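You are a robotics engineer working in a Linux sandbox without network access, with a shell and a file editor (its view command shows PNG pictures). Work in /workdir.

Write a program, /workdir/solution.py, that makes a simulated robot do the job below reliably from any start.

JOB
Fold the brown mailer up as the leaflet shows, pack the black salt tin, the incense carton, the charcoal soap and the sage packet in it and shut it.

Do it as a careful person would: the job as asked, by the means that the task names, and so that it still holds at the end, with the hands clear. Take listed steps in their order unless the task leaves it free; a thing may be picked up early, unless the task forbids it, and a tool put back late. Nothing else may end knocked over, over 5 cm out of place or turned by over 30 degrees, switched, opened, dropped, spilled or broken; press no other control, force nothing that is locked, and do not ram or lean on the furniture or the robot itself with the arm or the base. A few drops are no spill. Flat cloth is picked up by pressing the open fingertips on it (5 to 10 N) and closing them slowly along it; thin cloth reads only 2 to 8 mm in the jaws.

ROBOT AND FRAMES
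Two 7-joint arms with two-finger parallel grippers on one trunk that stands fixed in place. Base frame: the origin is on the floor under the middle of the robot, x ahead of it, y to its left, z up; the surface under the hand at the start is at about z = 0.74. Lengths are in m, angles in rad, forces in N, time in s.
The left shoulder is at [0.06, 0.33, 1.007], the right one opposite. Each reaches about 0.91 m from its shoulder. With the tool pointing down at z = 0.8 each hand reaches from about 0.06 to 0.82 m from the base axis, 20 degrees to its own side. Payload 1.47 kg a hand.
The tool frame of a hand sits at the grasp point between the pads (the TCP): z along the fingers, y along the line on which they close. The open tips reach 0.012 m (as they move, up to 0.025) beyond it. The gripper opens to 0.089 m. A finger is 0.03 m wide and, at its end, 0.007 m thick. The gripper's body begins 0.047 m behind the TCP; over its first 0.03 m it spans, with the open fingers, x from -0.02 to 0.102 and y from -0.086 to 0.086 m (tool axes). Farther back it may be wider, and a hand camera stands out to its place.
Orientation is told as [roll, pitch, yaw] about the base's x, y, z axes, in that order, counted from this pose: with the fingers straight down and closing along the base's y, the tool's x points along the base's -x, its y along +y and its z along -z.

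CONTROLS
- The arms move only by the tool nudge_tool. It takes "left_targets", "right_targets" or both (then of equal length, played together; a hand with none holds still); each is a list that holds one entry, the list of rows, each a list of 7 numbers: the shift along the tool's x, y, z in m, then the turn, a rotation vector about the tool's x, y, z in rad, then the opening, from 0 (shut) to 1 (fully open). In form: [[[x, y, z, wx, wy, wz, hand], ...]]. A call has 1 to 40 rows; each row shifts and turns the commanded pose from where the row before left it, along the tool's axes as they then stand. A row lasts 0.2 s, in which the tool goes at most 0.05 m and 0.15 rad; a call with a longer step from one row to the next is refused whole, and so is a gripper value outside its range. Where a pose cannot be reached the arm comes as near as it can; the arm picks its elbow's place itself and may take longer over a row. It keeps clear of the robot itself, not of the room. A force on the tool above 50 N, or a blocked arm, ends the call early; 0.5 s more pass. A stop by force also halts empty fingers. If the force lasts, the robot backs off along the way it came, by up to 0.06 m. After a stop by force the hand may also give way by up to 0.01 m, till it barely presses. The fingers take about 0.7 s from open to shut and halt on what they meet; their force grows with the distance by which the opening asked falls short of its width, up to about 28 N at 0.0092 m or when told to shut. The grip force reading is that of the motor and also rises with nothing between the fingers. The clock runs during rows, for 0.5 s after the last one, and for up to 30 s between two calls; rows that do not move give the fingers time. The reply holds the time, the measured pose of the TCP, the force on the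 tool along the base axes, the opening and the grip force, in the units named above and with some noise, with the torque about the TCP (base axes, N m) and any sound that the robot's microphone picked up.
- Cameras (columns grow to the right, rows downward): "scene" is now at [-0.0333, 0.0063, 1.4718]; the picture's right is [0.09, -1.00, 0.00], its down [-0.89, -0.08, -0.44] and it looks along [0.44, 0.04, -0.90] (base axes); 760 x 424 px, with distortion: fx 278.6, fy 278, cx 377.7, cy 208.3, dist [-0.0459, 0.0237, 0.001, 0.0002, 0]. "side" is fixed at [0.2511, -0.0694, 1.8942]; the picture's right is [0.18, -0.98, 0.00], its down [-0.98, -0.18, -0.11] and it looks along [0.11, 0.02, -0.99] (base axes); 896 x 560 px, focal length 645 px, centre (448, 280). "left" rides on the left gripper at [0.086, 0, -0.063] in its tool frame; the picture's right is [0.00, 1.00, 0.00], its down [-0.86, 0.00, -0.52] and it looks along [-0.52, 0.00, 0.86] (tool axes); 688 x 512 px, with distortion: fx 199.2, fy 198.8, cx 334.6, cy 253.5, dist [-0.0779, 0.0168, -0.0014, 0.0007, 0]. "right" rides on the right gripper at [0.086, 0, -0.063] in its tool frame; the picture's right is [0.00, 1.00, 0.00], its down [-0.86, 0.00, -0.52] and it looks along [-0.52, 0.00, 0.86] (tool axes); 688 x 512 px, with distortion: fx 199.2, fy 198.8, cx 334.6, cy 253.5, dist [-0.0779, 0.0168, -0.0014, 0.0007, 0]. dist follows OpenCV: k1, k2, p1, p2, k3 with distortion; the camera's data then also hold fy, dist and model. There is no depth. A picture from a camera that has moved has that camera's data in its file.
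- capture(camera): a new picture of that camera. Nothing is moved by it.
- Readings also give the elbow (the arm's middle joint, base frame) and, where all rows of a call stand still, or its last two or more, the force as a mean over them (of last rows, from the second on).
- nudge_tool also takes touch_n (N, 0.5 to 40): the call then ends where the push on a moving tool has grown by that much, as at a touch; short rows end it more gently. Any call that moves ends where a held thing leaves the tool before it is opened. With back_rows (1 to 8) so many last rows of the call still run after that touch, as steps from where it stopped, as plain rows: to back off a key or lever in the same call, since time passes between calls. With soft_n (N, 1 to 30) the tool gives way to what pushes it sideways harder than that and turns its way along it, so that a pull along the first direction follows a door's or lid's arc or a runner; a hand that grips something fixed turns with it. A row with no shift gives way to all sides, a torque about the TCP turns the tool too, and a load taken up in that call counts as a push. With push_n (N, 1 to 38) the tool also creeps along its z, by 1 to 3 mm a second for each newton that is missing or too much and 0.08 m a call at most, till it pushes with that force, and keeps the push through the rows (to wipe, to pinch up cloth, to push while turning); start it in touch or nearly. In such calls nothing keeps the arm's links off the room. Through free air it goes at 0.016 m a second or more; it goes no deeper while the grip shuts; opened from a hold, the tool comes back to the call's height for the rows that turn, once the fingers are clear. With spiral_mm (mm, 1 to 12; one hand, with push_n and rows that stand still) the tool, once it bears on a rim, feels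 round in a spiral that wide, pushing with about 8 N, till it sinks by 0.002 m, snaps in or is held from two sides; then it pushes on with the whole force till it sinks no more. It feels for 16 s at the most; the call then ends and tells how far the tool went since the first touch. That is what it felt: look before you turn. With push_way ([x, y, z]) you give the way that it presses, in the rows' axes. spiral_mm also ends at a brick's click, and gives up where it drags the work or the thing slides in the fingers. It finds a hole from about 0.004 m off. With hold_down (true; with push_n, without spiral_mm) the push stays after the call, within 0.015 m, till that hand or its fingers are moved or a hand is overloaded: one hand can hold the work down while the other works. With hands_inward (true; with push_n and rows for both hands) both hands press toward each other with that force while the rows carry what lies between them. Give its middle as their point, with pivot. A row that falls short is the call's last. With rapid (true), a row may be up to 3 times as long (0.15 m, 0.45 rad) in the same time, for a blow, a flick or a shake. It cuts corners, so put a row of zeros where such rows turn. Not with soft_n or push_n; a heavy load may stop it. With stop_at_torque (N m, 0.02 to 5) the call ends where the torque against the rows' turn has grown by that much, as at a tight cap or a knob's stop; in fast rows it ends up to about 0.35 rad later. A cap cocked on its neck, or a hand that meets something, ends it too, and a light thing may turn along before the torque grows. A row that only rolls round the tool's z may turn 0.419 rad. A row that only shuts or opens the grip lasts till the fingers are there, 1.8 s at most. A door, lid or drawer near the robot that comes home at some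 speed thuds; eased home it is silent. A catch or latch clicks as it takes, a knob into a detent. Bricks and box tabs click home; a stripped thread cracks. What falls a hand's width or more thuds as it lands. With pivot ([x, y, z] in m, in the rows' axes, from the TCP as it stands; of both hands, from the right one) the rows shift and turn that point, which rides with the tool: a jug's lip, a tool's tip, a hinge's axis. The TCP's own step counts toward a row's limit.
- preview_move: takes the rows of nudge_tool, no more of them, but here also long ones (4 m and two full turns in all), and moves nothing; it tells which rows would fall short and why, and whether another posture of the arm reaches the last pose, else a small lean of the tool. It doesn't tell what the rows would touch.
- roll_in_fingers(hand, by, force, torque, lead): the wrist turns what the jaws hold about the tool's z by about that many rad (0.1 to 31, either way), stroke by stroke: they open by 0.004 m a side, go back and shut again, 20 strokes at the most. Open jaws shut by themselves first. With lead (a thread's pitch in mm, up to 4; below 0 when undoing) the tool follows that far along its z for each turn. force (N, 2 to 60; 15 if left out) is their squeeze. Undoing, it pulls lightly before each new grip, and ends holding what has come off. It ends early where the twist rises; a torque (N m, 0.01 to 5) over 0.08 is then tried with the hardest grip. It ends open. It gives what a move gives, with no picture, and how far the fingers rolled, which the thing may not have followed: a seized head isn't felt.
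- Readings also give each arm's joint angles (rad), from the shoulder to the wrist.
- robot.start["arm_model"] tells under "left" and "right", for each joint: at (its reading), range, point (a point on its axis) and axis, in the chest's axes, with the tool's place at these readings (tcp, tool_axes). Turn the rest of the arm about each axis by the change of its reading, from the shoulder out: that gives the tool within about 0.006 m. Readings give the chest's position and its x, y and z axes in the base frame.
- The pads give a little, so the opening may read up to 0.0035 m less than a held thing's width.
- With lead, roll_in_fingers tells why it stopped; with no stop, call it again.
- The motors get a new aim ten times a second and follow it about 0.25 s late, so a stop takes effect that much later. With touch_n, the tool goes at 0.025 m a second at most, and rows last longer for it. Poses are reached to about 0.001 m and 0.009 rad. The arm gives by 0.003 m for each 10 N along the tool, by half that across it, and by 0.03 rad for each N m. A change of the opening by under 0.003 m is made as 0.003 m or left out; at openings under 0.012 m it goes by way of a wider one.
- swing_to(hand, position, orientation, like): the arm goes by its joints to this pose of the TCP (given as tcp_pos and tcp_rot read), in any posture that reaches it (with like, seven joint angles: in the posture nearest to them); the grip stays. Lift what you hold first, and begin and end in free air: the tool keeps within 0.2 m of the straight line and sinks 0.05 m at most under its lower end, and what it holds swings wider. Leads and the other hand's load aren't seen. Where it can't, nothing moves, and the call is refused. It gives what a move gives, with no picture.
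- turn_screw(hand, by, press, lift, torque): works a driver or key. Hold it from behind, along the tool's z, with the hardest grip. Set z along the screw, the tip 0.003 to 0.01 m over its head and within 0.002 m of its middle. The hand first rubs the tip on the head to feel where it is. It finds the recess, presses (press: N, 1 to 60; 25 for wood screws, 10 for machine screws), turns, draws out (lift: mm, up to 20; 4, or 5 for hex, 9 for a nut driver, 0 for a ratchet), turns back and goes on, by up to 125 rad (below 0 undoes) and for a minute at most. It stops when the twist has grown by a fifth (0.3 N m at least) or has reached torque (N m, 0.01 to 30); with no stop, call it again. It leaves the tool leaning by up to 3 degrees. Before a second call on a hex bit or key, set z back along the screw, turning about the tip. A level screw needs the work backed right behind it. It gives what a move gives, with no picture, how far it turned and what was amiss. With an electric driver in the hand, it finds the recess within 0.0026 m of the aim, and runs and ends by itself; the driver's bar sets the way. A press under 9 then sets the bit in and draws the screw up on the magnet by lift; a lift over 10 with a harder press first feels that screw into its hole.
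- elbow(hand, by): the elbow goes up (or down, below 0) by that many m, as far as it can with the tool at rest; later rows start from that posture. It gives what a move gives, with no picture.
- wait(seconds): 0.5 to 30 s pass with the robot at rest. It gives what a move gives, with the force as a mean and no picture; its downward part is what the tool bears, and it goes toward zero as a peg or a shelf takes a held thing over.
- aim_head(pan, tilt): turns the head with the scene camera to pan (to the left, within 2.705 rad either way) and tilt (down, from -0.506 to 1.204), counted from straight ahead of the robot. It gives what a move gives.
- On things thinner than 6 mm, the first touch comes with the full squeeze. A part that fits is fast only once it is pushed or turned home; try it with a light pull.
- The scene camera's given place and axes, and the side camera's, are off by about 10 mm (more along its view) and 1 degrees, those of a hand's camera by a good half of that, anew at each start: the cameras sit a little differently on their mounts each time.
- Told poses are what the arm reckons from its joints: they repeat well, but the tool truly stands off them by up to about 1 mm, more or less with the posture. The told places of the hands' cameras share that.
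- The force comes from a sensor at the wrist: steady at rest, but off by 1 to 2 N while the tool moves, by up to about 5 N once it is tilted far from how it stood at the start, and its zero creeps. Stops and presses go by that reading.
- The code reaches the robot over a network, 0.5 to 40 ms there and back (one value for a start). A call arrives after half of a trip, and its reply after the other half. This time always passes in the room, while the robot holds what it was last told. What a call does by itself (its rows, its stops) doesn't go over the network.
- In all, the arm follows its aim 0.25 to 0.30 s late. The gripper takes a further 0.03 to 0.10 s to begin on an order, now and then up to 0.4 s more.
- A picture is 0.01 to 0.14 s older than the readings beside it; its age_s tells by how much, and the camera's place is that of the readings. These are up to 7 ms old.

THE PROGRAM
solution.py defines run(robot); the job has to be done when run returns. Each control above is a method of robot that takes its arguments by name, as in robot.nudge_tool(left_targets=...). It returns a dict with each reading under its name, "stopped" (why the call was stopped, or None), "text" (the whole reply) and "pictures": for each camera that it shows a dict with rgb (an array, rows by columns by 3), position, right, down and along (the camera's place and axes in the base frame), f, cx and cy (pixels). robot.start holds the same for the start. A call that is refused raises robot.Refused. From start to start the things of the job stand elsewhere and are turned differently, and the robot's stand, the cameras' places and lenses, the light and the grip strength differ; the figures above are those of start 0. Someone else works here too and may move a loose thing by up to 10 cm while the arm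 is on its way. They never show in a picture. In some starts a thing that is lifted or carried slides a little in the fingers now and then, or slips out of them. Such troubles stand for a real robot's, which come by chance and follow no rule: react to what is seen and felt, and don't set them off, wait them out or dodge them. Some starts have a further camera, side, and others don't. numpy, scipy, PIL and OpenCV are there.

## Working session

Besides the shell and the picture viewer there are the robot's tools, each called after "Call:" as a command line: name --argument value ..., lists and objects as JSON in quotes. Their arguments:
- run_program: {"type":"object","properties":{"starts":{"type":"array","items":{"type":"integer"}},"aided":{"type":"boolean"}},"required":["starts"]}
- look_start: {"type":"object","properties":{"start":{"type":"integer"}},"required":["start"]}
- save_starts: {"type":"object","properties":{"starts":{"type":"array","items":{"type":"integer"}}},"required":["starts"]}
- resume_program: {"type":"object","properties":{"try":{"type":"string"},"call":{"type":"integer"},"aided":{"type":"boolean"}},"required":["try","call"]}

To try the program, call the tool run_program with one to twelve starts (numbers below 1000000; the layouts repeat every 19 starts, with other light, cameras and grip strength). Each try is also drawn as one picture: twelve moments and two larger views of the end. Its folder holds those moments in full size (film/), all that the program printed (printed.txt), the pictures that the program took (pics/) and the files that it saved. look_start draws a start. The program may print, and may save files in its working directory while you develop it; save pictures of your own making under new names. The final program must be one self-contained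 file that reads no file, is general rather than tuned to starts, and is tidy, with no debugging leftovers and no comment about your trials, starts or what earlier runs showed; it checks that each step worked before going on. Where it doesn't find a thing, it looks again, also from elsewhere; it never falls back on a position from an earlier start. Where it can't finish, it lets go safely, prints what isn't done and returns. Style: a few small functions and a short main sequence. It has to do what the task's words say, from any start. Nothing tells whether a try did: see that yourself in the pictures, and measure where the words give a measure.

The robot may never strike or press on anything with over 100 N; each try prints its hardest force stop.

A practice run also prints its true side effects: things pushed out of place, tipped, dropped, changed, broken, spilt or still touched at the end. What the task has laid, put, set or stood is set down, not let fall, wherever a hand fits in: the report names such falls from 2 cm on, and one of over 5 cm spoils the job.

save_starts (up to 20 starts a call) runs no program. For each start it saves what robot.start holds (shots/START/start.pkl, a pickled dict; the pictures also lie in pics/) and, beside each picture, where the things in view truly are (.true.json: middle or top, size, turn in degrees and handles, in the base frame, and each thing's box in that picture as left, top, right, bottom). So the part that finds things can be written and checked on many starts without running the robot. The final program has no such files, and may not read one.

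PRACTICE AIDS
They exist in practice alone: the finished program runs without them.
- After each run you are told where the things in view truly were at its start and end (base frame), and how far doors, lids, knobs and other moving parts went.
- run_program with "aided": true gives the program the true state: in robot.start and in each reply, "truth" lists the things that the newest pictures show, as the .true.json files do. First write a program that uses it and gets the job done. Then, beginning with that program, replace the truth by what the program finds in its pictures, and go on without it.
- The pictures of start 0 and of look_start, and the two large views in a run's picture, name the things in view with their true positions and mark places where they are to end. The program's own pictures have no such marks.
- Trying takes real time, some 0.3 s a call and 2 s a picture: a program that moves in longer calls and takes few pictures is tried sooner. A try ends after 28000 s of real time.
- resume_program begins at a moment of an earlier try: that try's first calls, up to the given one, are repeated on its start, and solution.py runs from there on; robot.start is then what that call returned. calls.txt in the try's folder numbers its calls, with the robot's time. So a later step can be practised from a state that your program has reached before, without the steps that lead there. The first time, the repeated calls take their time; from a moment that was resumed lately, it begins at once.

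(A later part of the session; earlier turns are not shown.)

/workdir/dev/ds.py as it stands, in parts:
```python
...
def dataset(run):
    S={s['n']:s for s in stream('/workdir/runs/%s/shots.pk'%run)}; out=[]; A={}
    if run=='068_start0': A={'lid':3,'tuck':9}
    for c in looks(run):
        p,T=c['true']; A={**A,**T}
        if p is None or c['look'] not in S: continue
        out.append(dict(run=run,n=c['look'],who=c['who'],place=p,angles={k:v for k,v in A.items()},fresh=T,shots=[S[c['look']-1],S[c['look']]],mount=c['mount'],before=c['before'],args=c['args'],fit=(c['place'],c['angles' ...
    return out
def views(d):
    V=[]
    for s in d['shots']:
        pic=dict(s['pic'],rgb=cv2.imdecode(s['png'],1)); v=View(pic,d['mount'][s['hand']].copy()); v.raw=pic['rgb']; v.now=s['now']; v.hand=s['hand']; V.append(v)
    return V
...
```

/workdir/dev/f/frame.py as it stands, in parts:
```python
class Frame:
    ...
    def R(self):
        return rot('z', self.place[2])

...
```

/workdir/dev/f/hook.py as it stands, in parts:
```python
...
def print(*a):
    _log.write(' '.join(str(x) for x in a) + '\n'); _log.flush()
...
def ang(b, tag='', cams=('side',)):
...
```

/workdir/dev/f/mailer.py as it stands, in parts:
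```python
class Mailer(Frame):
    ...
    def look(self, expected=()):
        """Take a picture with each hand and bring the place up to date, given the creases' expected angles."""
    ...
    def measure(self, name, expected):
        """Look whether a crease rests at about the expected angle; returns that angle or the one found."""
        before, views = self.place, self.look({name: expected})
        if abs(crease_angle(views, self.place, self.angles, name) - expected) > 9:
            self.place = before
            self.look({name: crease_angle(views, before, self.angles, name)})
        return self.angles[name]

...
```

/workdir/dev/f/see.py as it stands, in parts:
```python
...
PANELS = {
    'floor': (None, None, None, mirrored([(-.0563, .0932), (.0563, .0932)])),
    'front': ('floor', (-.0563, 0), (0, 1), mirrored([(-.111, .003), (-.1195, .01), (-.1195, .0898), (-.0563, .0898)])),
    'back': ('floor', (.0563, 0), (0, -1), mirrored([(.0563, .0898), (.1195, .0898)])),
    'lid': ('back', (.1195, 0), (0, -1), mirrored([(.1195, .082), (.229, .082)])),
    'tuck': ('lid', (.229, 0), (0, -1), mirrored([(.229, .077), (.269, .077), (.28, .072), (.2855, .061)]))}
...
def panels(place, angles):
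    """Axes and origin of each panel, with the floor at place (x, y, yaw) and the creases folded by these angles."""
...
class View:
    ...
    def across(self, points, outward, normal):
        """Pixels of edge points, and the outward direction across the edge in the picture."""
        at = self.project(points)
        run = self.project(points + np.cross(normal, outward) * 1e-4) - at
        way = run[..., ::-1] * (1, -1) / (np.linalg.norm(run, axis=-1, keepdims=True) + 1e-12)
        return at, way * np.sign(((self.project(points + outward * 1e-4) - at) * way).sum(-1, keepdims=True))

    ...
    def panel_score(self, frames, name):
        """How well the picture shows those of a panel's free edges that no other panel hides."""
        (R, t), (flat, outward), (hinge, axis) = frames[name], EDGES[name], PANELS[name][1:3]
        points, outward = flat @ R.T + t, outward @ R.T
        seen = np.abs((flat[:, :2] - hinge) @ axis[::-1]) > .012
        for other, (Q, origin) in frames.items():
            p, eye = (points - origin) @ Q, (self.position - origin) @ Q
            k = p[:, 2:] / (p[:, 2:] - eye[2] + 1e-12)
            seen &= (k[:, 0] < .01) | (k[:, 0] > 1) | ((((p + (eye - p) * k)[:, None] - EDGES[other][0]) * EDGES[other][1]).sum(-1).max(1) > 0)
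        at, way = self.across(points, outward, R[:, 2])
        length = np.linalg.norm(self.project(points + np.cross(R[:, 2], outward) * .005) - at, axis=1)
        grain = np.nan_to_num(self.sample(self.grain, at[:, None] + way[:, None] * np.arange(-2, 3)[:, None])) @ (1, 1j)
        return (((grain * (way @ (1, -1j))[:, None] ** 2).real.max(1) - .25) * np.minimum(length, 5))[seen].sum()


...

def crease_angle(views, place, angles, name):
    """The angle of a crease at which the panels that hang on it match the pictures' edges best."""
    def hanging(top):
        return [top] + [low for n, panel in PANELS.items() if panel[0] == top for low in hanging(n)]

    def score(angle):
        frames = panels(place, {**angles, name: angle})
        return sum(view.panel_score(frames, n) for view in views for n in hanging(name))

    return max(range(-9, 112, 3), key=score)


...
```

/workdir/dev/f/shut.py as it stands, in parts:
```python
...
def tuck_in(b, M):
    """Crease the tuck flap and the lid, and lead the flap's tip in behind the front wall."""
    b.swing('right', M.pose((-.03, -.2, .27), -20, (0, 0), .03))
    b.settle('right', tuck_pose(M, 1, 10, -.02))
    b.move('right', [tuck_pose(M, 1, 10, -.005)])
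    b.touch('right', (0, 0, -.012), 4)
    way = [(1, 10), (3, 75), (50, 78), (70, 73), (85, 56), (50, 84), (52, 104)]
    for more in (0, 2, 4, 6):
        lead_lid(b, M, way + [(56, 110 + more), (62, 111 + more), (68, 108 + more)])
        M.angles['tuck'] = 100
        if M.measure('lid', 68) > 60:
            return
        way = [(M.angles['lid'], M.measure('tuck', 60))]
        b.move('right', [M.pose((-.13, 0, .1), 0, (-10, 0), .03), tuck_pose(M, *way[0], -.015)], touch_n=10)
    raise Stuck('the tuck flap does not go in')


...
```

Call:
run_program --starts '[0,4]' --aided true

```text
start 0: the program ran to its end; ended at 407 s after 272 calls; force stops 0; side effects: none; picture: runs/075_start0/film.png
truly, at the start (base frame, m): brown mailer middle [0.389, -0.002, 0.741], turned -90.0 degrees; black salt tin middle [0.355, 0.302, 0.749], turned -117.0 degrees; brown mailer inside top [0.393, -0.002, 0.743], turned -90.0 degrees; incense carton middle [0.323, 0.426, 0.749], turned -26.0 degrees; charcoal soap middle [0.357, -0.302, 0.749], turned -95.0 degrees; sage packet middle [0.313, -0.397, 0.749], turned 138.0 degrees; leaflet middle [0.595, -0.393, 0.873], turned -77.0 degrees; brown mailer right lid wing middle [0.563, -0.107, 0.741], turned to 0.0 degrees (shut 90.0, open 0.0); brown mailer right back ear middle [0.475, -0.117, 0.741], turned to 0.0 degrees (shut 90.0, open 0.0); brown mailer right inner wall middle [0.389, -0.196, 0.741], turned to 0.0 degrees (shut 90.0, open 0.0); brown mailer right wall top middle [0.389, -0.162, 0.741], turned to 0.0 degrees (shut 90.0, open 0.0); brown mailer left inner wall middle [0.389, 0.192, 0.741], turned to 0.0 degrees (shut 90.0, open 0.0); brown mailer left wall top middle [0.389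, 0.158, 0.741], turned to 0.0 degrees (shut 90.0, open 0.0); brown mailer left outer wall middle [0.389, 0.123, 0.741], turned to -0.0 degrees (shut 90.0, open 0.0); brown mailer right outer wall middle [0.389, -0.127, 0.741], turned to -0.0 degrees (shut 90.0, open 0.0); brown mailer left back ear middle [0.475, 0.113, 0.741], turned to 0.0 degrees (shut 90.0, open 0.0)
truly, at the end (base frame, m): brown mailer middle [0.396, 0.116, 0.741], turned -92.0 degrees; black salt tin middle [0.649, 0.328, 0.75], turned -110.0 degrees; brown mailer inside top [0.4, 0.116, 0.743], turned -92.0 degrees; incense carton middle [0.609, 0.43, 0.749], turned -24.0 degrees; charcoal soap middle [0.357, -0.302, 0.749], turned -95.0 degrees; sage packet middle [0.313, -0.397, 0.749], turned 138.0 degrees; brown mailer right lid wing middle [0.49, 0.007, 0.853], turned to 0.2 degrees (shut 90.0, open 0.0); brown mailer right inner wall middle [0.389, -0.078, 0.741], turned to 0.0 degrees (shut 90.0, open 0.0); brown mailer right wall top middle [0.39, -0.044, 0.742], turned to -0.0 degrees (shut 90.0, open 0.0); brown mailer right back ear middle [0.46, -0.001, 0.769], turned to -1.1 degrees (shut 90.0, open 0.0); brown mailer right front ear middle [0.329, 0.004, 0.771], turned to -1.1 degrees (shut 90.0, open 0.0); brown mailer right outer wall middle [0.392, -0.009, 0.742], turned to 0.0 degrees (shut 90.0, open 0.0); brown mailer lid middle [0.494, 0.113, 0.852], turned to 3.0 degrees (shut 90.0, open 0.0); brown mailer back wall middle [0.465, 0.114, 0.771], turned to 68.4 degrees (shut 90.0, open 0.0); brown mailer front wall middle [0.334, 0.119, 0.772], turned to 78.4 degrees (shut 90.0, open 0.0); brown mailer tuck flap middle [0.515, 0.112, 0.932], turned to 10.6 degrees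 (shut 90.0, open 0.0)
truly, parts that move: brown mailer right lid wing turns from 90 (shut) to 0 (open) degrees: 0 at the start, 0 to 0.2 on the way, 0.2 at the end; brown mailer right back ear turns from 90 (shut) to 0 (open) degrees: 0 at the start, -1.7 to 0.1 on the way, -1.1 at the end; brown mailer right inner wall turns from 90 (shut) to 0 (open) degrees: 0 at the start, 0 to 0.3 on the way, 0 at the end; brown mailer right wall top turns from 90 (shut) to 0 (open) degrees: 0 at the start, -0.3 to 0 on the way, -0 at the end; brown mailer left inner wall turns from 90 (shut) to 0 (open) degrees: 0 at the start, 0 to 0 on the way, 0 at the end; brown mailer left wall top turns from 90 (shut) to 0 (open) degrees: 0 at the start, 0 to 0 on the way, 0 at the end; brown mailer left outer wall turns from 90 (shut) to 0 (open) degrees: -0 at the start, -0 to -0 on the way, -0 at the end; brown mailer right outer wall turns from 90 (shut) to 0 (open) degrees: -0 at the start, -0 to -0 on the way, 0 at the end

start 4: the program ran to its end; ended at 504 s after 370 calls; force stops 0; side effects: none; picture: runs/075_start4/film.png
truly, at the start (base frame, m): brown mailer middle [0.477, -0.071, 0.741], turned -116.0 degrees; black salt tin middle [0.622, 0.19, 0.749], turned 125.0 degrees; brown mailer inside top [0.481, -0.073, 0.743], turned -116.0 degrees; incense carton middle [0.492, 0.218, 0.749], turned -90.0 degrees; charcoal soap middle [0.399, -0.412, 0.749], turned 147.0 degrees; sage packet middle [0.535, -0.429, 0.749], turned 103.0 degrees; brown mailer left front ear middle [0.451, 0.071, 0.741], turned to -0.0 degrees (shut 90.0, open 0.0); brown mailer left outer wall middle [0.533, 0.041, 0.741], turned to -0.0 degrees (shut 90.0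, open 0.0); brown mailer left wall top middle [0.548, 0.072, 0.741], turned to 0.0 degrees (shut 90.0, open 0.0); brown mailer left inner wall middle [0.564, 0.103, 0.741], turned to 0.0 degrees (shut 90.0, open 0.0); brown mailer front wall middle [0.399, -0.032, 0.741], turned to 0.0 degrees (shut 90.0, open 0.0); brown mailer left back ear middle [0.606, -0.006, 0.741], turned to 0.0 degrees (shut 90.0, open 0.0); brown mailer right inner wall middle [0.391, -0.245, 0.741], turned to 0.0 degrees (shut 90.0, open 0.0); brown mailer right wall top middle [0.407, -0.214, 0.741], turned to 0.0 degrees (shut 90.0, open 0.0); brown mailer back wall middle [0.557, -0.11, 0.741], turned to -0.0 degrees (shut 90.0, open 0.0); brown mailer right outer wall middle [0.422, -0.183, 0.741], turned to -0.0 degrees (shut 90.0, open 0.0)
truly, at the end (base frame, m): brown mailer middle [0.429, 0.045, 0.744], turned -92.0 degrees; black salt tin middle [0.69, 0.35, 0.75], turned 139.0 degrees; brown mailer inside top [0.434, 0.045, 0.746], turned -92.0 degrees; incense carton middle [0.65, 0.299, 0.749], turned -78.0 degrees; charcoal soap middle [0.399, -0.412, 0.749], turned 147.0 degrees; sage packet middle [0.535, -0.429, 0.749], turned 103.0 degrees; brown mailer right inner wall middle [0.422, -0.149, 0.744], turned to 0.1 degrees (shut 90.0, open 0.0); brown mailer right wall top middle [0.423, -0.115, 0.744], turned to -0.1 degrees (shut 90.0, open 0.0); brown mailer right front ear middle [0.364, -0.067, 0.777], turned to -1.1 degrees (shut 90.0, open 0.0); brown mailer right outer wall middle [0.425, -0.08, 0.744], turned to -0.0 degrees (shut 90.0, open 0.0); brown mailer right back ear middle [0.512, -0.073, 0.743], turned to 1.1 degrees (shut 90.0, open 0.0); brown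 mailer front wall middle [0.368, 0.048, 0.778], turned to 78.1 degrees (shut 90.0, open 0.0); brown mailer right lid wing middle [0.6, -0.067, 0.742], turned to 0.2 degrees (shut 90.0, open 0.0); brown mailer back wall middle [0.517, 0.042, 0.742], turned to 4.2 degrees (shut 90.0, open 0.0); brown mailer lid middle [0.604, 0.039, 0.742], turned to -2.0 degrees (shut 90.0, open 0.0); brown mailer left front ear middle [0.372, 0.162, 0.777], turned to -1.1 degrees (shut 90.0, open 0.0)
truly, parts that move: brown mailer left front ear turns from 90 (shut) to 0 (open) degrees: -0 at the start, -9.4 to -0 on the way, -1.1 at the end; brown mailer left outer wall turns from 90 (shut) to 0 (open) degrees: -0 at the start, -0 to 0.5 on the way, 0.3 at the end; brown mailer left wall top turns from 90 (shut) to 0 (open) degrees: 0 at the start, -0.4 to 0.1 on the way, 0.1 at the end; brown mailer left inner wall turns from 90 (shut) to 0 (open) degrees: 0 at the start, -0.3 to 0.1 on the way, 0.1 at the end; brown mailer front wall turns from 90 (shut) to 0 (open) degrees: 0 at the start, 0 to 139.4 on the way, 78.1 at the end; brown mailer left back ear turns from 90 (shut) to 0 (open) degrees: 0 at the start, 0 to 0 on the way, 0 at the end; brown mailer right inner wall turns from 90 (shut) to 0 (open) degrees: 0 at the start, 0 to 0.3 on the way, 0.1 at the end; brown mailer right wall top turns from 90 (shut) to 0 (open) degrees: 0 at the start, -0.3 to 0 on the way, -0.1 at the end
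```

```bash
cd /workdir; ls runs | tail -4; cat dev/l.sh; for s in 0 4; do echo == $s; cut -c1-190 runs/075_start$s/log.txt; cat runs/075_start$s/printed.txt | tail -5; done
```

```text
074_start0
074_start10
075_start0
075_start4
#!/bin/bash
cd /workdir/runs; n=$(ls -d [0-9]* | sort | tail -1 | cut -d_ -f1); for d in ${1:-$n}_*; do echo "== $d"; cut -c1-${W:-200} $d/log.txt | grep -v "${V:-held thing left}" | tail -${T:-200}; done
== 0
18 calibrate [ 0.388 -0.002  0.098] [-0.7 -0.2  0.1] [array([ 4. ,  6.4, -1.8, -0.5,  0.3, -0.3]), array([-0.2, -2.8,  4.5, -0. ,  0.2, -0.4])]
18 find incense carton e [-1.  -0.1  0. ]
18 find charcoal soap e [ 0.7 -0.3  1. ]
18 find sage packet e [ 0.4 -1.7 -2. ]
18 find black salt tin e [-0.9 -3.6  0. ]
work [0.4  0.13 0.  ] desk [ 0.49 -0.03  0.  ] stand [ 0.595 -0.388 14.   ]
24 make_room e[-0.6 -0.4  0.1] 
29 find incense carton e [-2.2 -0.6  2. ]
40 find incense carton e [-0.2 -0.9 -1. ]
45 find incense carton e [ 0.7  0.4 -1. ]
49 pick incense carton left [  0.374   0.374 334.   ] 0.0356 5.4
61 make_room e[-0.6 -0.5  0.1] 
66 find black salt tin e [-0.4  0.5  0. ]
70 pick black salt tin left [ 0.355  0.302 40.   ] 0.048 18.9
82 make_room e[-0.7 -0.5  0.1] 
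94 slide {'left': (0, 0.195), 'right': (0, -0.195)} [ 0.388 -0.003  0.076] [0.4  0.13 0.  ]
100 make_room e[-0.5  0.1  0.5] 
119 calibrate [ 0.403  0.124 -0.425] [-0.8  0.2  0.6] [array([ 4. ,  6.3, -1.7, -0.6,  0.3, -0.3]), array([ 0.3, -2.4,  4.3,  0. ,  0.1, -0.4])]
134 front_wall/hold e[0.8 0.3 0.6] 
151 front_wall e[-0.2 -1.   0.1] front=13/15
163  e[ 0.  -0.5  0.4] front=79/77
164 crease front 81
176 back_wall/hold e[ 0.5 -0.7  0.2] 
208 back_wall/hold e[0.3 0.6 0.1] tuck=10/9
221  e[-1.1 -1.4  0.1] back=77/75 lid=4/3
222 crease back 105
222 crease back 105
224  e[-1.2 -1.4  0.1] 
235  e[-1.2 -1.2  0.1] back=72/105
236 crease left back ear 51
236 crease left back ear 51
238  e[-1.1 -1.2  0.1] 
249  e[-1.  -1.3  0. ] back=69/105
250 crease left back ear 45
250 crease left back ear 45
252  e[-1.  -1.3 -0. ] 
263  e[-1.   1.5 -0. ] 
264 crease left back ear 45
264 crease left back ear 48
266  e[-1.   1.5 -0. ] 
Stopped: the "left back ear" crease does not stay folded. Not done: fold the mailer, pack the incense carton, pack the charcoal soap, pack the sage packet, pack the black salt tin, shut the 
== 4
18 calibrate [  0.478  -0.072 -26.307] [ 0.7 -0.8 -0.3] [array([ 8.4, -3.8,  3.2, -0.9, -0.4, -0. ]), array([-2.1, -1.5, -3.2, -0.1,  0.3, -0.7])]
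18 find incense carton e [-0. -1.  0.]
18 find charcoal soap e [ 1.2 -1.  -1. ]
18 find sage packet e [ 0.9 -0.8  1. ]
18 find black salt tin e [-1.1 -0.9  0. ]
work [0.44 0.06 0.  ] desk [ 0.59 -0.13  0.  ] stand [ 0.73  -0.478  4.   ]
24 make_room e[ 1.1 -0.6 -0.4] 
29 find incense carton e [ 0.2 -0.1  0. ]
33 pick incense carton left [ 0.492  0.218 90.   ] 0.0356 7.5
52 make_room e[ 1.1 -0.6 -0.4] 
57 find black salt tin e [-1.4 -0.4  0. ]
61 pick black salt tin left [ 0.621  0.19  40.   ] 0.0481 17.5
73 make_room e[ 1.  -0.6 -0.4] 
85 slide {'left': (0, 0.195), 'right': (0, -0.195)} [  0.478  -0.072 -26.364] [0.44 0.06 0.  ]
93 make_room e[ 0.6 -0.6 -0.2] 
104 slide {'left': (0, 0.195), 'right': (0, -0.195)} [ 0.459  0.049 -6.175] [0.44 0.06 0.  ]
110 make_room e[ 0.8 -0.7 -0.4] 
129 calibrate [ 0.446  0.058 -1.39 ] [ 0.8 -0.8 -0.4] [array([ 8.5, -3.7,  2.9, -0.9, -0.5, -0. ]), array([-1.7, -0.7, -3.1,  0. ,  0.2, -0.6])]
144 front_wall/hold e[ 0.1 -0.3 -0.6] 
161 front_wall e[-0.3 -0.7  0.3] front=13/15
176  e[ 0.1 -0.4  0. ] front=78/77
177 crease front 78
189 back_wall/hold e[ 0.5 -0.   0. ] 
  SHORT 192 back_wall/pry/pry_once left [0.723 0.098 0.815] [-3.  23.4  9.1] [0.314, 1.288, 0.072, 0.428, -0.051, 1.504, 1.878]
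  SHORT 196 back_wall/pry/pry_once left [0.72  0.089 0.766] [ 4.6 14.3 -0.6] [0.333, 1.424, 0.049, 0.312, -0.021, 1.489, 1.88]
  SHORT 197 back_wall/pry/pry_once left [0.717 0.089 0.766] [ 4.8 14.4 -0.9] [0.333, 1.25, 0.028, 0.637, 0.002, 1.335, 1.878]
  SHORT 207 back_wall/pry/pry_once left [0.721 0.09  0.777] [-5.9 15.2 -1.9] [0.333, 1.346, 0.031, 0.426, -0.005, 1.454, 1.878]
221 back_wall/hold e[ 1.2  1.5 -0.1] tuck=10/9
  SHORT 223 back_wall left [0.688 0.061 0.784] [-6.6 15.3 -2.2] [0.377, 1.08, 0.04, 0.892, -0.005, 1.255, 1.936]
  SHORT 229 back_wall left [0.65  0.048 0.872] [126.3  -3.9 -93. ] [0.394, 1.178, 0.061, 0.454, 0.042, 1.744, 1.96]
236  e[0.1 1.5 0.4] 
237 crease back 0
237 crease back 0
239  e[0.3 1.4 0.4] 
252 back_wall/hold e[ 0.5 -0.1  0.3] 
  SHORT 255 back_wall/pry/pry_once left [0.718 0.087 0.811] [-2.3 16.6  5.6] [0.332, 1.323, 0.077, 0.37, -0.051, 1.532, 1.894]
  SHORT 269 back_wall/pry/pry_once left [0.71  0.072 0.777] [-10.2   1.3  -2.2] [0.347, 1.332, 0.084, 0.45, -0.045, 1.457, 1.918]
283 back_wall/hold e[ 0.8  1.4 -0.2] tuck=13/9
  SHORT 285 back_wall left [0.675 0.041 0.785] [-10.9   1.2  -2.1] [0.382, 1.075, 0.091, 0.901, -0.042, 1.264, 1.977]
  SHORT 291 back_wall left [0.628 0.043 0.896] [113.   -3.2 -68.1] [0.396, 1.15, 0.108, 0.433, 0.023, 1.84, 1.99]
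298  e[-0.2  1.3 -0. ] back=6/75
299 crease back 3
299 crease back 3
301  e[-0.   1.1 -0. ] 
314 back_wall/hold e[ 0.9 -1.7 -0. ] 
  SHORT 317 back_wall/pry/pry_once left [0.71  0.072 0.811] [-2.3 10.   5. ] [0.342, 1.248, 0.096, 0.511, -0.061, 1.471, 1.922]
  SHORT 332 back_wall/pry/pry_once left [0.707 0.062 0.779] [-6.5  0.9 -1.1] [0.365, 1.401, 0.093, 0.318, -0.052, 1.518, 1.925]
346 back_wall/hold e[ 0.9  1.8 -0.4] 
  SHORT 351 back_wall left [0.676 0.036 0.758] [ 8.8 -0.6  0. ] [0.438, 1.641, 0.087, -0.065, -0.052, 1.663, 1.963]
  SHORT 354 back_wall left [0.659 0.038 0.852] [ 146.5   -4.9 -112.7] [0.398, 1.227, 0.119, 0.422, -0.028, 1.695, 1.977]
361  e[ 0.3  1.8 -0.3] 
362 crease back 3
362 crease back 3
364  e[ 0.4  1.6 -0.3] 
Stopped: the "back" crease does not stay folded. Not done: fold the mailer, pack the incense carton, pack the charcoal soap, pack the sage packet, pack the black salt tin, shut the mailer.
```

```bash
cd /workdir; cat dev/fake.py; dev/py dev/calls.py 074_start10 0 2000 lj | grep -E "back_wall" | awk 'NR%3==0' | cut -c1-170 | head -30
```

```text
import pickle, sys, numpy as np, box
src=''.join(open('/workdir/dev/f/%s.py'%f).read() for f in 'core frame see room mailer pack fold shut main'.split())
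exec(compile(src,'sol','exec'))
np.set_printoptions(suppress=True,precision=2,linewidth=200)
L=pickle.load(open('/workdir/tmp/layouts.pkl','rb'))
_G={}
def cloud(p,R,g):
    k=round(g,2)
    if k not in _G: _G[k]=np.vstack([v[::7] for v in box.gripper(min(k,FULL)).values()])
    return _G[k]@R.T+p
def who():
    f,out=sys._getframe(2),[]
    while f and f.f_code.co_name!='run':
        if f.f_code.co_name[0] not in '_<' and f.f_code.co_name not in ('go','move','nudge_tool','swing_to','settle','touch','fold_up','make_room','rise','pry','hold_down','check','swing','travel','fold','get_ready'): out.append(f.f_code.co_name)
        f=f.f_back
    return '/'.join(out[::-1][-2:])
class Fake:
    class Refused(Exception): pass
    def __init__(s,n):
        s.start=pickle.load(open('/workdir/shots/%d/start.pkl'%n,'rb')); s.A={h:Arm(s.start['arm_model'][h],np.array(s.start['chest position'])) for h in HANDS}
        s.q={h:np.array(s.start[h+'_joint angles']) for h in HANDS}; s.g={h:FULL for h in HANDS}; s.aim={h:s.A[h].forward(s.q[h])[:2] for h in HANDS}; s.worst={}; s.low=[]; s.t=0; s.n=0
    def note(s,k,v,h):
        key=(k,who()+':'+h[0]); s.worst[key]=min(s.worst.get(key,9),v)
    def check(s,h):
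        p,R,J,pts=s.A[h].forward(s.q[h]); X=cloud(p,R,s.g[h]); q=s.q[h]
        s.note('room',s.room.free(X).min(),h); s.note('elbow',(.615-np.abs(pts[3:6,1]-s.room.desk[1])-(.115,.08,.08)).min(),h)
        m=np.minimum(q-s.A[h].range[:,0],s.A[h].range[:,1]-q); s.note('j%d'%(m.argmin()+1),m.min(),h); s.note('ik',-np.linalg.norm(p-s.aim[h][0]),h)
        o=OTHER[h]; Y=cloud(*s.A[o].forward(s.q[o])[:2],s.g[o])
        if np.linalg.norm(p-Y[0])<.35: s.note('hands',cKDTree(Y).query(X)[0].min(),h)
        lo=X[X[:,2]<TABLE+.028]; w=who()
        if len(lo) and not any(k in w for k in('pick','set_down','park','pack','carry','hover')):
            if s.M is not None and 'slide' not in w: s.low.append((lo[::3]-s.M.point(0,0,0))@s.M.R)
            for g in s.room.goods:
                if g.place is not None: s.note('goods',apart(lo,placed(along(g.outline,.01)[0],g.place)).min(),h)
    def reply(s,stopped=None):
        s.n+=1; r={'stopped':stopped,'heard':'click'}
        for h in HANDS:
            p,R=s.A[h].forward(s.q[h])[:2]; z=p[2]+R[2,2]*reach(s.g[h])-TABLE
            r.update({h+'_tcp_pos':p,h+'_tcp_rot':Rotation.from_matrix(R@DOWN).as_euler('xyz'),h+'_force':[0,0,max(0,(.003-z)*2400)],h+'_opening':s.g[h]+.001,h+'_joint angles':s.q[h],h+'_gripper_force':13})
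        return r
    def nudge_tool(s,touch_n=None,**k):
        T={h:k[h+'_targets'][0] for h in HANDS if h+'_targets' in k}; s.t+=.5
        for i in range(len(list(T.values())[0])):
            s.t+=.2
            for h,rows in T.items():
                r=np.array(rows[i]); assert np.linalg.norm(r[:3])<=.05 and np.linalg.norm(r[3:6])<=.15,(who(),r)
                p,R=s.aim[h]; P,Q=s.aim[h]=p+R@r[:3],R@turned(r[3:6]); s.g[h]=r[6]*FULL
                if np.abs(r[:6]).max()<1e-7: continue
                for _ in range(3):
                    a,B,J,pts=s.A[h].forward(s.q[h]); s.q[h]=s.q[h]+J.T@np.linalg.solve(J@J.T+1e-5*np.eye(6),np.r_[P-a,rotvec(Q@B.T)])
                s.check(h)
        if touch_n and 'hold_ears' in who(): return s.reply('touch')
        if touch_n:
            for h in T:
                p,R=s.aim[h]; z=p[2]+R[2,2]*reach(s.g[h])-TABLE
                if z<.002:
                    P=p+(0,0,.002-z); s.aim[h]=P,R
                    for _ in range(3):
                        a,B,J,pts=s.A[h].forward(s.q[h]); s.q[h]=s.q[h]+J.T@np.linalg.solve(J@J.T+1e-5*np.eye(6),np.r_[P-a,rotvec(R@B.T)])
                    if h==list(T)[-1]: return s.reply('touch')
        return s.reply()
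    def swing_to(s,hand,position,orientation,like):
        q0=s.q[hand].copy(); s.t+=2
        if sys._getframe(2).f_code.co_name=='travel': s.note('tuck',-np.abs(like-q0).max(),hand)
        for t in np.linspace(0,1,14)[1:]:
            s.q[hand]=q0+(np.array(like)-q0)*t; s.aim[hand]=s.A[hand].forward(s.q[hand])[:2]; s.check(hand)
        s.note('ik',-np.linalg.norm(s.aim[hand][0]-position),hand)
        return s.reply()
    def wait(s,seconds): return s.reply()
def trial(n):
    p,desk,stand,G=L[n]; F=Fake(n); F.M=None
    R=Room.__new__(Room); R.desk=desk.copy(); R.desk[0]=np.round((desk[0]-.29)/.05)*.05+.29; R.front=R.desk[0]-.29; R.stand=stand+(R.desk[0]-desk[0],0,0)*np.array([.5,0,0]); R.goods=goods(); F.room=R
    state={'p':p.copy()}; g=globals()
    Hands.view=lambda s,h:None
    def init(s,*a): s.__dict__=R.__dict__
    Room.__init__=init
    Room.find=lambda s,good,*a,**k: tuple(G[good.name] if good.place is None else good.place)
    def look(s,e=(),*a,**k):
        s.angles.update(e); F.M=s
        if s.angles.get('tuck')==9 and not state.get('d'): state['d']=1; s.place=s.place+(-.006,-.005,0)
        if 'make_room' in sys._getframe(1).f_code.co_name: state['p']=s.place
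    Mailer.look=look
    def search(v,a,pl,sp):
        if 'calibrate' not in who()+sys._getframe(1).f_code.co_name: state['p']=pl
        return state['p']
    g['search_mailer']=search; g['fit_mailer']=lambda v,p,a,*x,**k:(1,p); g['crease_angle']=lambda v,p,a,n:a[n]
    g['pry']=lambda *a:pry_once(*a)
    if 'patch' in g: patch(F)
    run(F)
    lim={'room':.012,'elbow':.02,'joint':.12,'ik':-.002,'goods':.015,'hands':.0015}
    print(n,F.M.place[:2],'%.2f'%R.front,'t %d n %d'%(F.t,F.n),' '.join('%s[%s]=%.0f'%(*k,v*1e3) for k,v in F.worst.items() if v<lim.get(k[0],.11) and (k[0]!='tuck' or v<-.25)),flush=True)
    return F
if __name__=='__main__':
    for n in map(int,sys.argv[1:]): F=trial(n)
    pickle.dump(np.vstack(F.low),open('/workdir/tmp/low.pkl','wb'))
353 back_wall nu |l tip[253.8   2.   34.5] g89 F[ 0.   0.1 -0.5] q[ 0.39  0.92  0.1   1.18 -0.03  1.14  2.04]
358 back_wall nu |l tip[ 61.8   1.6 213.7] g89 F[-0.5 -0.4 -0.2] q[0.41 0.27 0.19 1.68 0.1  1.43 2.14]
```

```bash
cd /workdir; cat dev/ds.py; cat dev/sh.py; cat dev/py
```

```text
from sh import *
import os
short=lambda n:''.join(w[0] for w in n.split()) if ' ' in n and n.split()[1] != 'wing' else n[0] + 'g' if ' ' in n else n
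def dataset(run):
    S={s['n']:s for s in stream('/workdir/runs/%s/shots.pk'%run)}; out=[]; A={}
    if run=='068_start0': A={'lid':3,'tuck':9}
    for c in looks(run):
        p,T=c['true']; A={**A,**T}
        if p is None or c['look'] not in S: continue
        out.append(dict(run=run,n=c['look'],who=c['who'],place=p,angles={k:v for k,v in A.items()},fresh=T,shots=[S[c['look']-1],S[c['look']]],mount=c['mount'],before=c['before'],args=c['args'],fit=(c['place'],c['angles'])))
    return out
def views(d):
    V=[]
    for s in d['shots']:
        pic=dict(s['pic'],rgb=cv2.imdecode(s['png'],1)); v=View(pic,d['mount'][s['hand']].copy()); v.raw=pic['rgb']; v.now=s['now']; v.hand=s['hand']; V.append(v)
    return V
if __name__=='__main__':
    ims=[]
    for a in sys.argv[1:]:
        run,ns=a.split(':')
        for d in dataset(run):
            if str(d['n']) in ns.split(','):
                for v in views(d):
                    im=v.raw.copy(); draw(im,v,d['place'],d['angles'],(0,255,0)); cv2.putText(im,'%s %d %s %s'%(run,d['n'],d['who'],v.hand),(5,18),0,.6,(255,0,0),2); ims.append(im)
    save(tile(ims,2 if len(ims)<=4 else 3))
import sys
from calls import *
def load(run):
    S=stream('/workdir/runs/%s/shots.pk'%run)
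    for s in S: s['pic']['rgb']=cv2.imdecode(s['png'],1)
    return S
def looks(run): return [c for c in stream('/workdir/runs/%s/calls.pk'%run) if 'look' in c]
def draw(im,view,place,angles,col,k=1):
    for n,(R,t) in panels(place,angles).items():
        P=view.project(EDGES[n][0]@R.T+t); cv2.polylines(im,[np.round(((P+.5)*k-.5)*16).astype(np.int32)],True,col,1,cv2.LINE_AA,4)
def tile(ims,n=2):
    ims=list(ims)
    while len(ims)%n: ims.append(np.zeros_like(ims[0]))
    return np.vstack([np.hstack(ims[i:i+n]) for i in range(0,len(ims),n)])
def save(im,p='/workdir/tmp/v.png'): cv2.imwrite(p,im[...,::-1])
if __name__=='__main__':
    ims=[]
    for a in sys.argv[1:]:
        run,ns=a.split(':'); S=load(run)
        for n in ns.split(','):
            for s in S:
                if s['n']==int(n):
                    im=s['pic']['rgb'].copy()
                    if im.shape[:2]!=(512,688): im=cv2.resize(im,(688,512))
                    cv2.putText(im,'%s %s %s'%(run,n,s['hand']),(5,18),0,.6,(255,0,0),2); ims.append(im)
    save(tile(ims,2 if len(ims)<=4 else 3))
#!/bin/bash
PYTHONPATH=$PYTHONPATH:/workdir/dev exec python3 "$@"
```

```bash
cd /workdir; dev/py dev/ds.py 075_start0:221,235
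```

```text
(no output)
```

View /workdir/tmp/v.png

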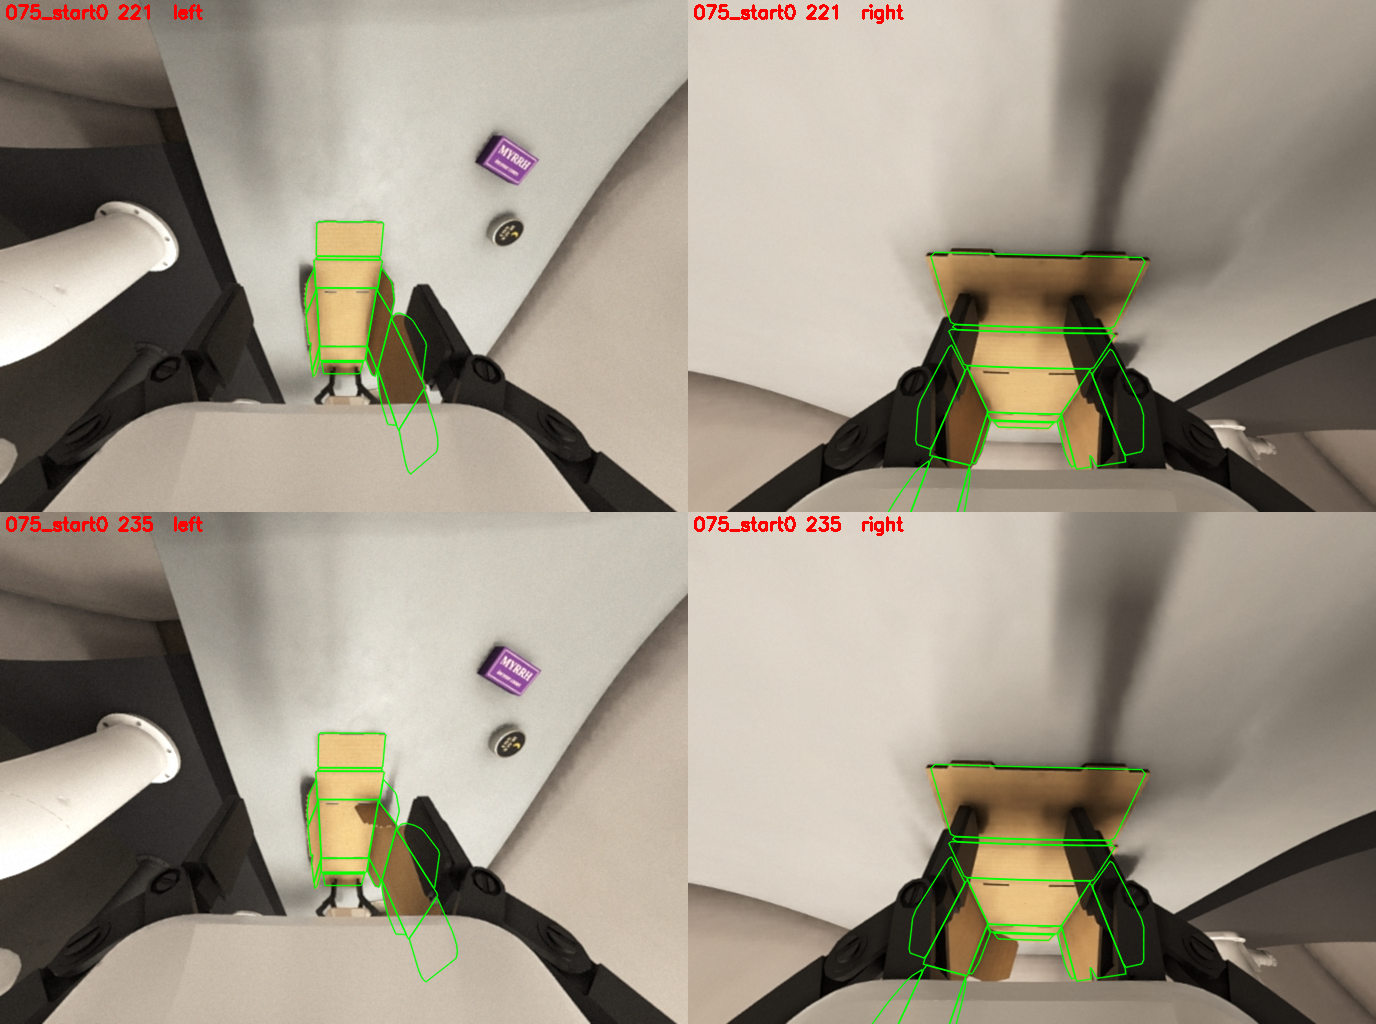

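```bash
cd /workdir; cat > tmp/t40.py <<'E'
from ds import *
def hanging(top): return [top] + [low for n, panel in PANELS.items() if panel[0] == top for low in hanging(n)]
for run in sys.argv[1:]:
    D=dataset(run); prev=None
    for d in D:
        if d['args'] and len(d['args'][0])==1 and d['who']=='' or d['who'] in('shut','shut/tuck_in') and d['args']:
            name,exp=list(d['args'][0].items())[0]
            if prev==(name,d['n']-3) or prev==(name,d['n']-2): continue
            prev=(name,d['n'])
            V=views(d); place,ang=d['fit']; ang=dict(ang)
            if ang.get('back',0)>100: ang['back']=75
            sc=[]
            A=list(range(-9,112,3))
            for a in A:
                fr=panels(place,{**ang,name:a}); sc.append(sum(v.panel_score(fr,n) for v in V for n in hanging(name)))
            sc=np.array(sc); A=np.array(A); near=np.abs(A-exp)<=9
            print(run,d['n'],name,'exp',exp,'true',d['fresh'].get(name),'near',A[near][sc[near].argmax()],round(sc[near].max()),'far',A[~near][sc[~near].argmax()],round(sc[~near].max()),' | ',' '.join('%d'%s for s in sc[::2]))
E
dev/py tmp/t40.py 074_start10 074_start0 075_start0 075_start4
```

```text
074_start10 310 front exp 77 true 78.8 near 78 141 far 87 -1  |  -94 -99 -100 -96 -90 -83 -89 -95 -92 -79 -46 -40 -33 36 120 111 -1 -11 -19 -61 -88
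074_start10 364 back exp 75 true 77.0 near 78 -40 far 105 -123  |  -289 -283 -274 -304 -338 -356 -372 -369 -369 -366 -357 -335 -330 -278 -107 -154 -268 -268 -197 -122 -170
074_start10 375 left back ear exp 82 true None near 84 8 far 72 1  |  -11 -22 -23 -25 -26 -17 -6 -7 -26 -30 -29 -28 -25 -10 5 8 7 -14 -30 -33 -34
074_start10 386 left front ear exp 82 true None near 87 17 far 93 9  |  -24 -20 -17 -15 -14 -20 -29 -31 -34 -32 -30 -28 -25 -4 11 16 17 8 -10 -15 -16
074_start10 412 right back ear exp 82 true None near 78 72 far 72 67  |  -13 -10 -10 -8 -8 6 26 17 -4 -2 3 22 41 54 68 70 62 44 28 21 10
074_start10 423 right front ear exp 82 true None near 87 76 far 72 68  |  -13 -10 -3 1 0 0 -6 -8 -14 -7 0 23 50 64 71 73 75 62 44 39 32
074_start10 475 left wall exp 47 true 46.9 near 48 121 far 33 54  |  -58 -55 -66 -64 -59 -49 -42 53 8 94 21 -31 -39 -22 15 42 37 -17 -20 -38 -39
074_start10 519 right wall exp 47 true 46.9 near 48 167 far 75 76  |  -51 -44 -63 -63 -54 -39 -30 49 32 147 91 16 14 44 75 49 18 6 -8 -46 -31
074_start10 731 left wing exp 87 true 85.1 near 90 58 far 75 42  |  -13 -16 -20 -17 37 13 -17 -21 -17 -13 -8 -2 11 14 41 55 56 58 40 23 10
074_start10 760 right wing exp 87 true 85.6 near 87 106 far 99 87  |  0 3 -1 -2 43 40 0 -1 -1 3 9 15 36 52 74 100 106 102 86 67 29
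074_start10 780 lid exp 68 true 66.2 near 66 89 far 90 3  |  -265 -271 -271 -274 -237 -212 -225 -230 -161 -162 -141 -92 1 -44 -93 -99 -33 -16 -54 -75 -57
074_start10 789 lid exp 90 true 91.5 near 96 89 far 102 6  |  -237 -229 -215 -214 -202 -182 -157 -129 -174 -164 -160 -175 -172 -175 -150 -126 28 76 5 1 -7
074_start0 164 front exp 77 true 79.0 near 81 52 far 87 -3  |  -116 -114 -110 -106 -105 -102 -98 -92 -82 -65 -52 -51 -67 -37 19 52 -3 -17 -30 -71 -105
074_start0 218 back exp 75 true 77.0 near 78 -86 far 105 -94  |  -299 -303 -316 -328 -339 -351 -353 -363 -361 -337 -335 -309 -284 -208 -115 -105 -200 -227 -217 -94 -173
074_start0 229 left back ear exp 82 true None near 78 74 far 72 66  |  -13 10 -3 -6 -8 1 17 19 1 0 2 4 34 55 72 73 71 56 31 21 11
075_start0 163 front exp 77 true 78.7 near 81 51 far 87 -4  |  -113 -114 -106 -103 -106 -103 -100 -94 -82 -67 -52 -65 -67 -36 25 51 -4 -10 -30 -70 -103
075_start0 221 back exp 75 true 77.1 near 78 -129 far 105 -116  |  -302 -323 -335 -348 -361 -370 -373 -379 -375 -355 -357 -348 -317 -246 -136 -148 -203 -231 -210 -115 -214
075_start0 235 left back ear exp 82 true None near 78 74 far 72 71  |  12 -3 -6 -7 -6 5 11 10 -1 0 1 19 39 61 73 72 69 53 27 19 12
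075_start0 249 left back ear exp 82 true None near 81 54 far 72 48  |  8 -6 -4 -4 -2 0 6 2 -6 -3 -1 20 29 41 50 54 53 41 31 20 8
075_start0 263 left back ear exp 82 true None near 90 51 far 93 49  |  7 -5 -3 -5 -4 0 4 3 -6 -5 0 20 27 31 45 46 50 48 40 30 19
075_start4 176 front exp 77 true 78.5 near 78 122 far 87 4  |  -102 -101 -108 -108 -103 -100 -95 -83 -80 -86 -79 -64 -53 -4 113 105 4 -23 -32 -56 -89
075_start4 236 back exp 75 true 2.0 near 84 -336 far 0 33  |  -179 -128 -114 -214 -283 -284 -312 -336 -331 -345 -349 -359 -354 -380 -353 -339 -317 -323 -328 -288 -316
075_start4 298 back exp 75 true 5.5 near 78 -314 far 3 64  |  -206 -177 63 -176 -197 -293 -299 -298 -328 -331 -348 -351 -330 -369 -341 -327 -298 -328 -330 -308 -317
075_start4 361 back exp 75 true 4.0 near 81 -331 far 3 -27  |  -169 -159 -26 -205 -273 -296 -304 -331 -340 -337 -351 -365 -341 -387 -365 -331 -323 -337 -340 -289 -323
```

```bash
cd /workdir; python3 - <<'E'
import re
p='dev/f/see.py'; s=open(p).read()
s=s.replace('''        at, way = self.across(points, outward, R[:, 2])
        length =''','''        at, way = self.across(points, outward, R[:, 2])
        seen &= (np.abs(at - (344, 200)) < (344, 200)).all(1)       # lower down the hand itself fills the picture
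        length =''')
s=s.replace('''def crease_angle(views, place, angles, name):
    """The angle of a crease at which the panels that hang on it match the pictures' edges best."""''','''def crease_angle(views, place, angles, name, most):
    """The angle of a crease, up to a limit, at which the panels that hang on it match the pictures' edges best."""''')
s=s.replace("range(-9, 112, 3)","range(most, -10, -3)")
open(p,'w').write(s)
p='dev/f/mailer.py'; s=open(p).read()
s=s.replace('''        if abs(crease_angle(views, self.place, self.angles, name) - expected) > 9:
            self.place = before
            self.look({name: crease_angle(views, before, self.angles, name)})''','''        if crease_angle(views, self.place, self.angles, name, expected + 9) < expected - 9:
            self.place = before
            self.look({name: crease_angle(views, before, self.angles, name, expected + 9)})''')
s=s.replace('"""Look whether a crease rests at about the expected angle; returns that angle or the one found."""','"""Look whether a crease rests at about the expected angle; returns that angle or the lesser one found."""')
open(p,'w').write(s)
E
sed -i "s/M.measure('tuck', 60)/M.measure('tuck', 90)/" dev/f/shut.py
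sed -i "s/g\['crease_angle'\]=lambda v,p,a,n:a\[n\]/g['crease_angle']=lambda v,p,a,n,m:a[n]/" dev/fake.py
head -5 dev/calls.py; dev/py tmp/t40.py 074_start10 074_start0 075_start0 075_start4
```

```text
import pickle, sys, numpy as np
np.set_printoptions(suppress=True, precision=3, linewidth=220)
src=''.join(open('/workdir/dev/f/%s.py'%f).read() for f in 'core frame see'.split()); exec(src)
def stream(p):
    out=[]
074_start10 310 front exp 77 true 78.8 near 78 168 far 87 32  |  -94 -99 -100 -96 -90 -83 -89 -95 -92 -72 -58 -42 -21 55 143 139 31 21 10 -31 -61
074_start10 364 back exp 75 true 77.0 near 75 102 far 105 141  |  -295 -282 -248 -229 -219 -200 -184 -149 -117 -109 -92 -76 -51 4 101 88 -1 10 59 140 79
074_start10 375 left back ear exp 82 true None near 84 28 far 72 21  |  -11 -9 -10 -11 -11 -2 9 8 -10 -13 -11 -9 -6 8 25 27 27 4 -11 -15 -17
074_start10 386 left front ear exp 82 true None near 84 37 far 93 28  |  -12 -8 -4 -1 0 -5 -13 -14 -16 -14 -10 -8 -4 15 31 36 37 27 7 1 -1
074_start10 412 right back ear exp 82 true None near 78 29 far 72 26  |  -12 -10 -10 -11 -11 -4 6 5 -7 -8 -8 -6 0 13 27 29 21 4 -9 -13 -17
074_start10 423 right front ear exp 82 true None near 87 31 far 72 21  |  -13 -9 -5 -2 -3 -7 -14 -15 -15 -14 -11 -6 3 17 25 29 31 18 0 -3 -5
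074_start10 475 left wall exp 47 true 46.9 near 48 130 far 87 41  |  -58 -55 -66 -64 -59 -39 -36 38 -6 97 31 -20 -28 -8 18 35 41 -4 -20 -38 -39
074_start10 519 right wall exp 47 true 46.9 near 48 123 far 36 52  |  -51 -44 -63 -63 -45 -34 -29 42 2 103 47 -26 -25 4 43 35 32 21 8 -46 -31
074_start10 731 left wing exp 87 true 85.1 near 90 64 far 18 48  |  -9 -11 -12 -8 47 25 -5 -10 -9 -4 2 8 18 21 47 60 62 62 45 30 19
074_start10 760 right wing exp 87 true 85.6 near 87 68 far 99 50  |  -17 -17 -16 -13 36 36 -5 -11 -11 -7 0 5 11 19 41 63 67 64 49 33 16
074_start10 780 lid exp 68 true 66.2 near 66 109 far 18 -2  |  -37 -39 -41 -46 -20 -2 -32 -55 -27 -47 -28 -3 67 -14 -79 -91 -42 -16 -54 -75 -57
074_start10 789 lid exp 90 true 91.5 near 96 152 far 102 48  |  -75 -70 -64 -74 -66 -63 -41 -15 -37 -41 -34 -50 -49 -56 -46 -42 87 139 59 42 30
074_start0 164 front exp 77 true 79.0 near 81 75 far 87 19  |  -116 -114 -110 -106 -105 -102 -97 -88 -83 -71 -61 -53 -39 -7 49 75 19 11 2 -33 -67
074_start0 218 back exp 75 true 77.0 near 75 81 far 105 143  |  -270 -247 -222 -198 -174 -159 -145 -135 -120 -100 -83 -61 -39 11 80 50 11 20 45 142 64
074_start0 229 left back ear exp 82 true None near 84 27 far 72 17  |  -13 -10 -10 -10 -10 -1 9 9 -9 -12 -11 -10 -7 7 23 27 26 15 -6 -14 -17
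075_start0 163 front exp 77 true 78.7 near 78 78 far 93 20  |  -113 -114 -106 -103 -106 -103 -95 -91 -84 -71 -60 -52 -38 -6 58 70 17 20 4 -31 -65
075_start0 221 back exp 75 true 77.1 near 75 67 far 105 142  |  -278 -264 -243 -218 -192 -175 -162 -151 -137 -118 -107 -94 -66 -8 67 36 -17 0 33 141 33
075_start0 235 left back ear exp 82 true None near 78 25 far 72 21  |  -12 -10 -9 -9 -8 0 3 1 -13 -12 -10 -11 -6 12 23 25 23 12 -8 -14 -16
075_start0 249 left back ear exp 82 true None near 84 25 far 93 14  |  -12 -9 -6 -5 -5 -4 0 -5 -13 -12 -12 -11 -6 5 17 24 25 14 5 -3 -12
075_start0 263 left back ear exp 82 true None near 90 25 far 93 23  |  -11 -9 -6 -6 -6 -4 -2 -3 -13 -12 -12 -11 -9 -4 11 16 24 22 15 7 -2
075_start4 176 front exp 77 true 78.5 near 78 139 far 87 35  |  -102 -101 -108 -108 -103 -100 -95 -83 -86 -72 -69 -52 -34 11 125 127 34 10 7 -20 -46
075_start4 236 back exp 75 true 2.0 near 78 -76 far 0 76  |  -164 -98 -41 -102 -139 -116 -121 -122 -90 -83 -82 -99 -90 -110 -86 -81 -61 -67 -58 -14 -43
075_start4 298 back exp 75 true 5.5 near 78 -66 far 3 90  |  -185 -140 90 -63 -57 -126 -110 -80 -83 -77 -86 -88 -73 -95 -77 -69 -49 -60 -56 -23 -50
075_start4 361 back exp 75 true 4.0 near 81 -77 far 3 45  |  -149 -124 45 -96 -127 -131 -125 -115 -95 -78 -87 -98 -79 -113 -95 -76 -66 -82 -66 -17 -47
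```

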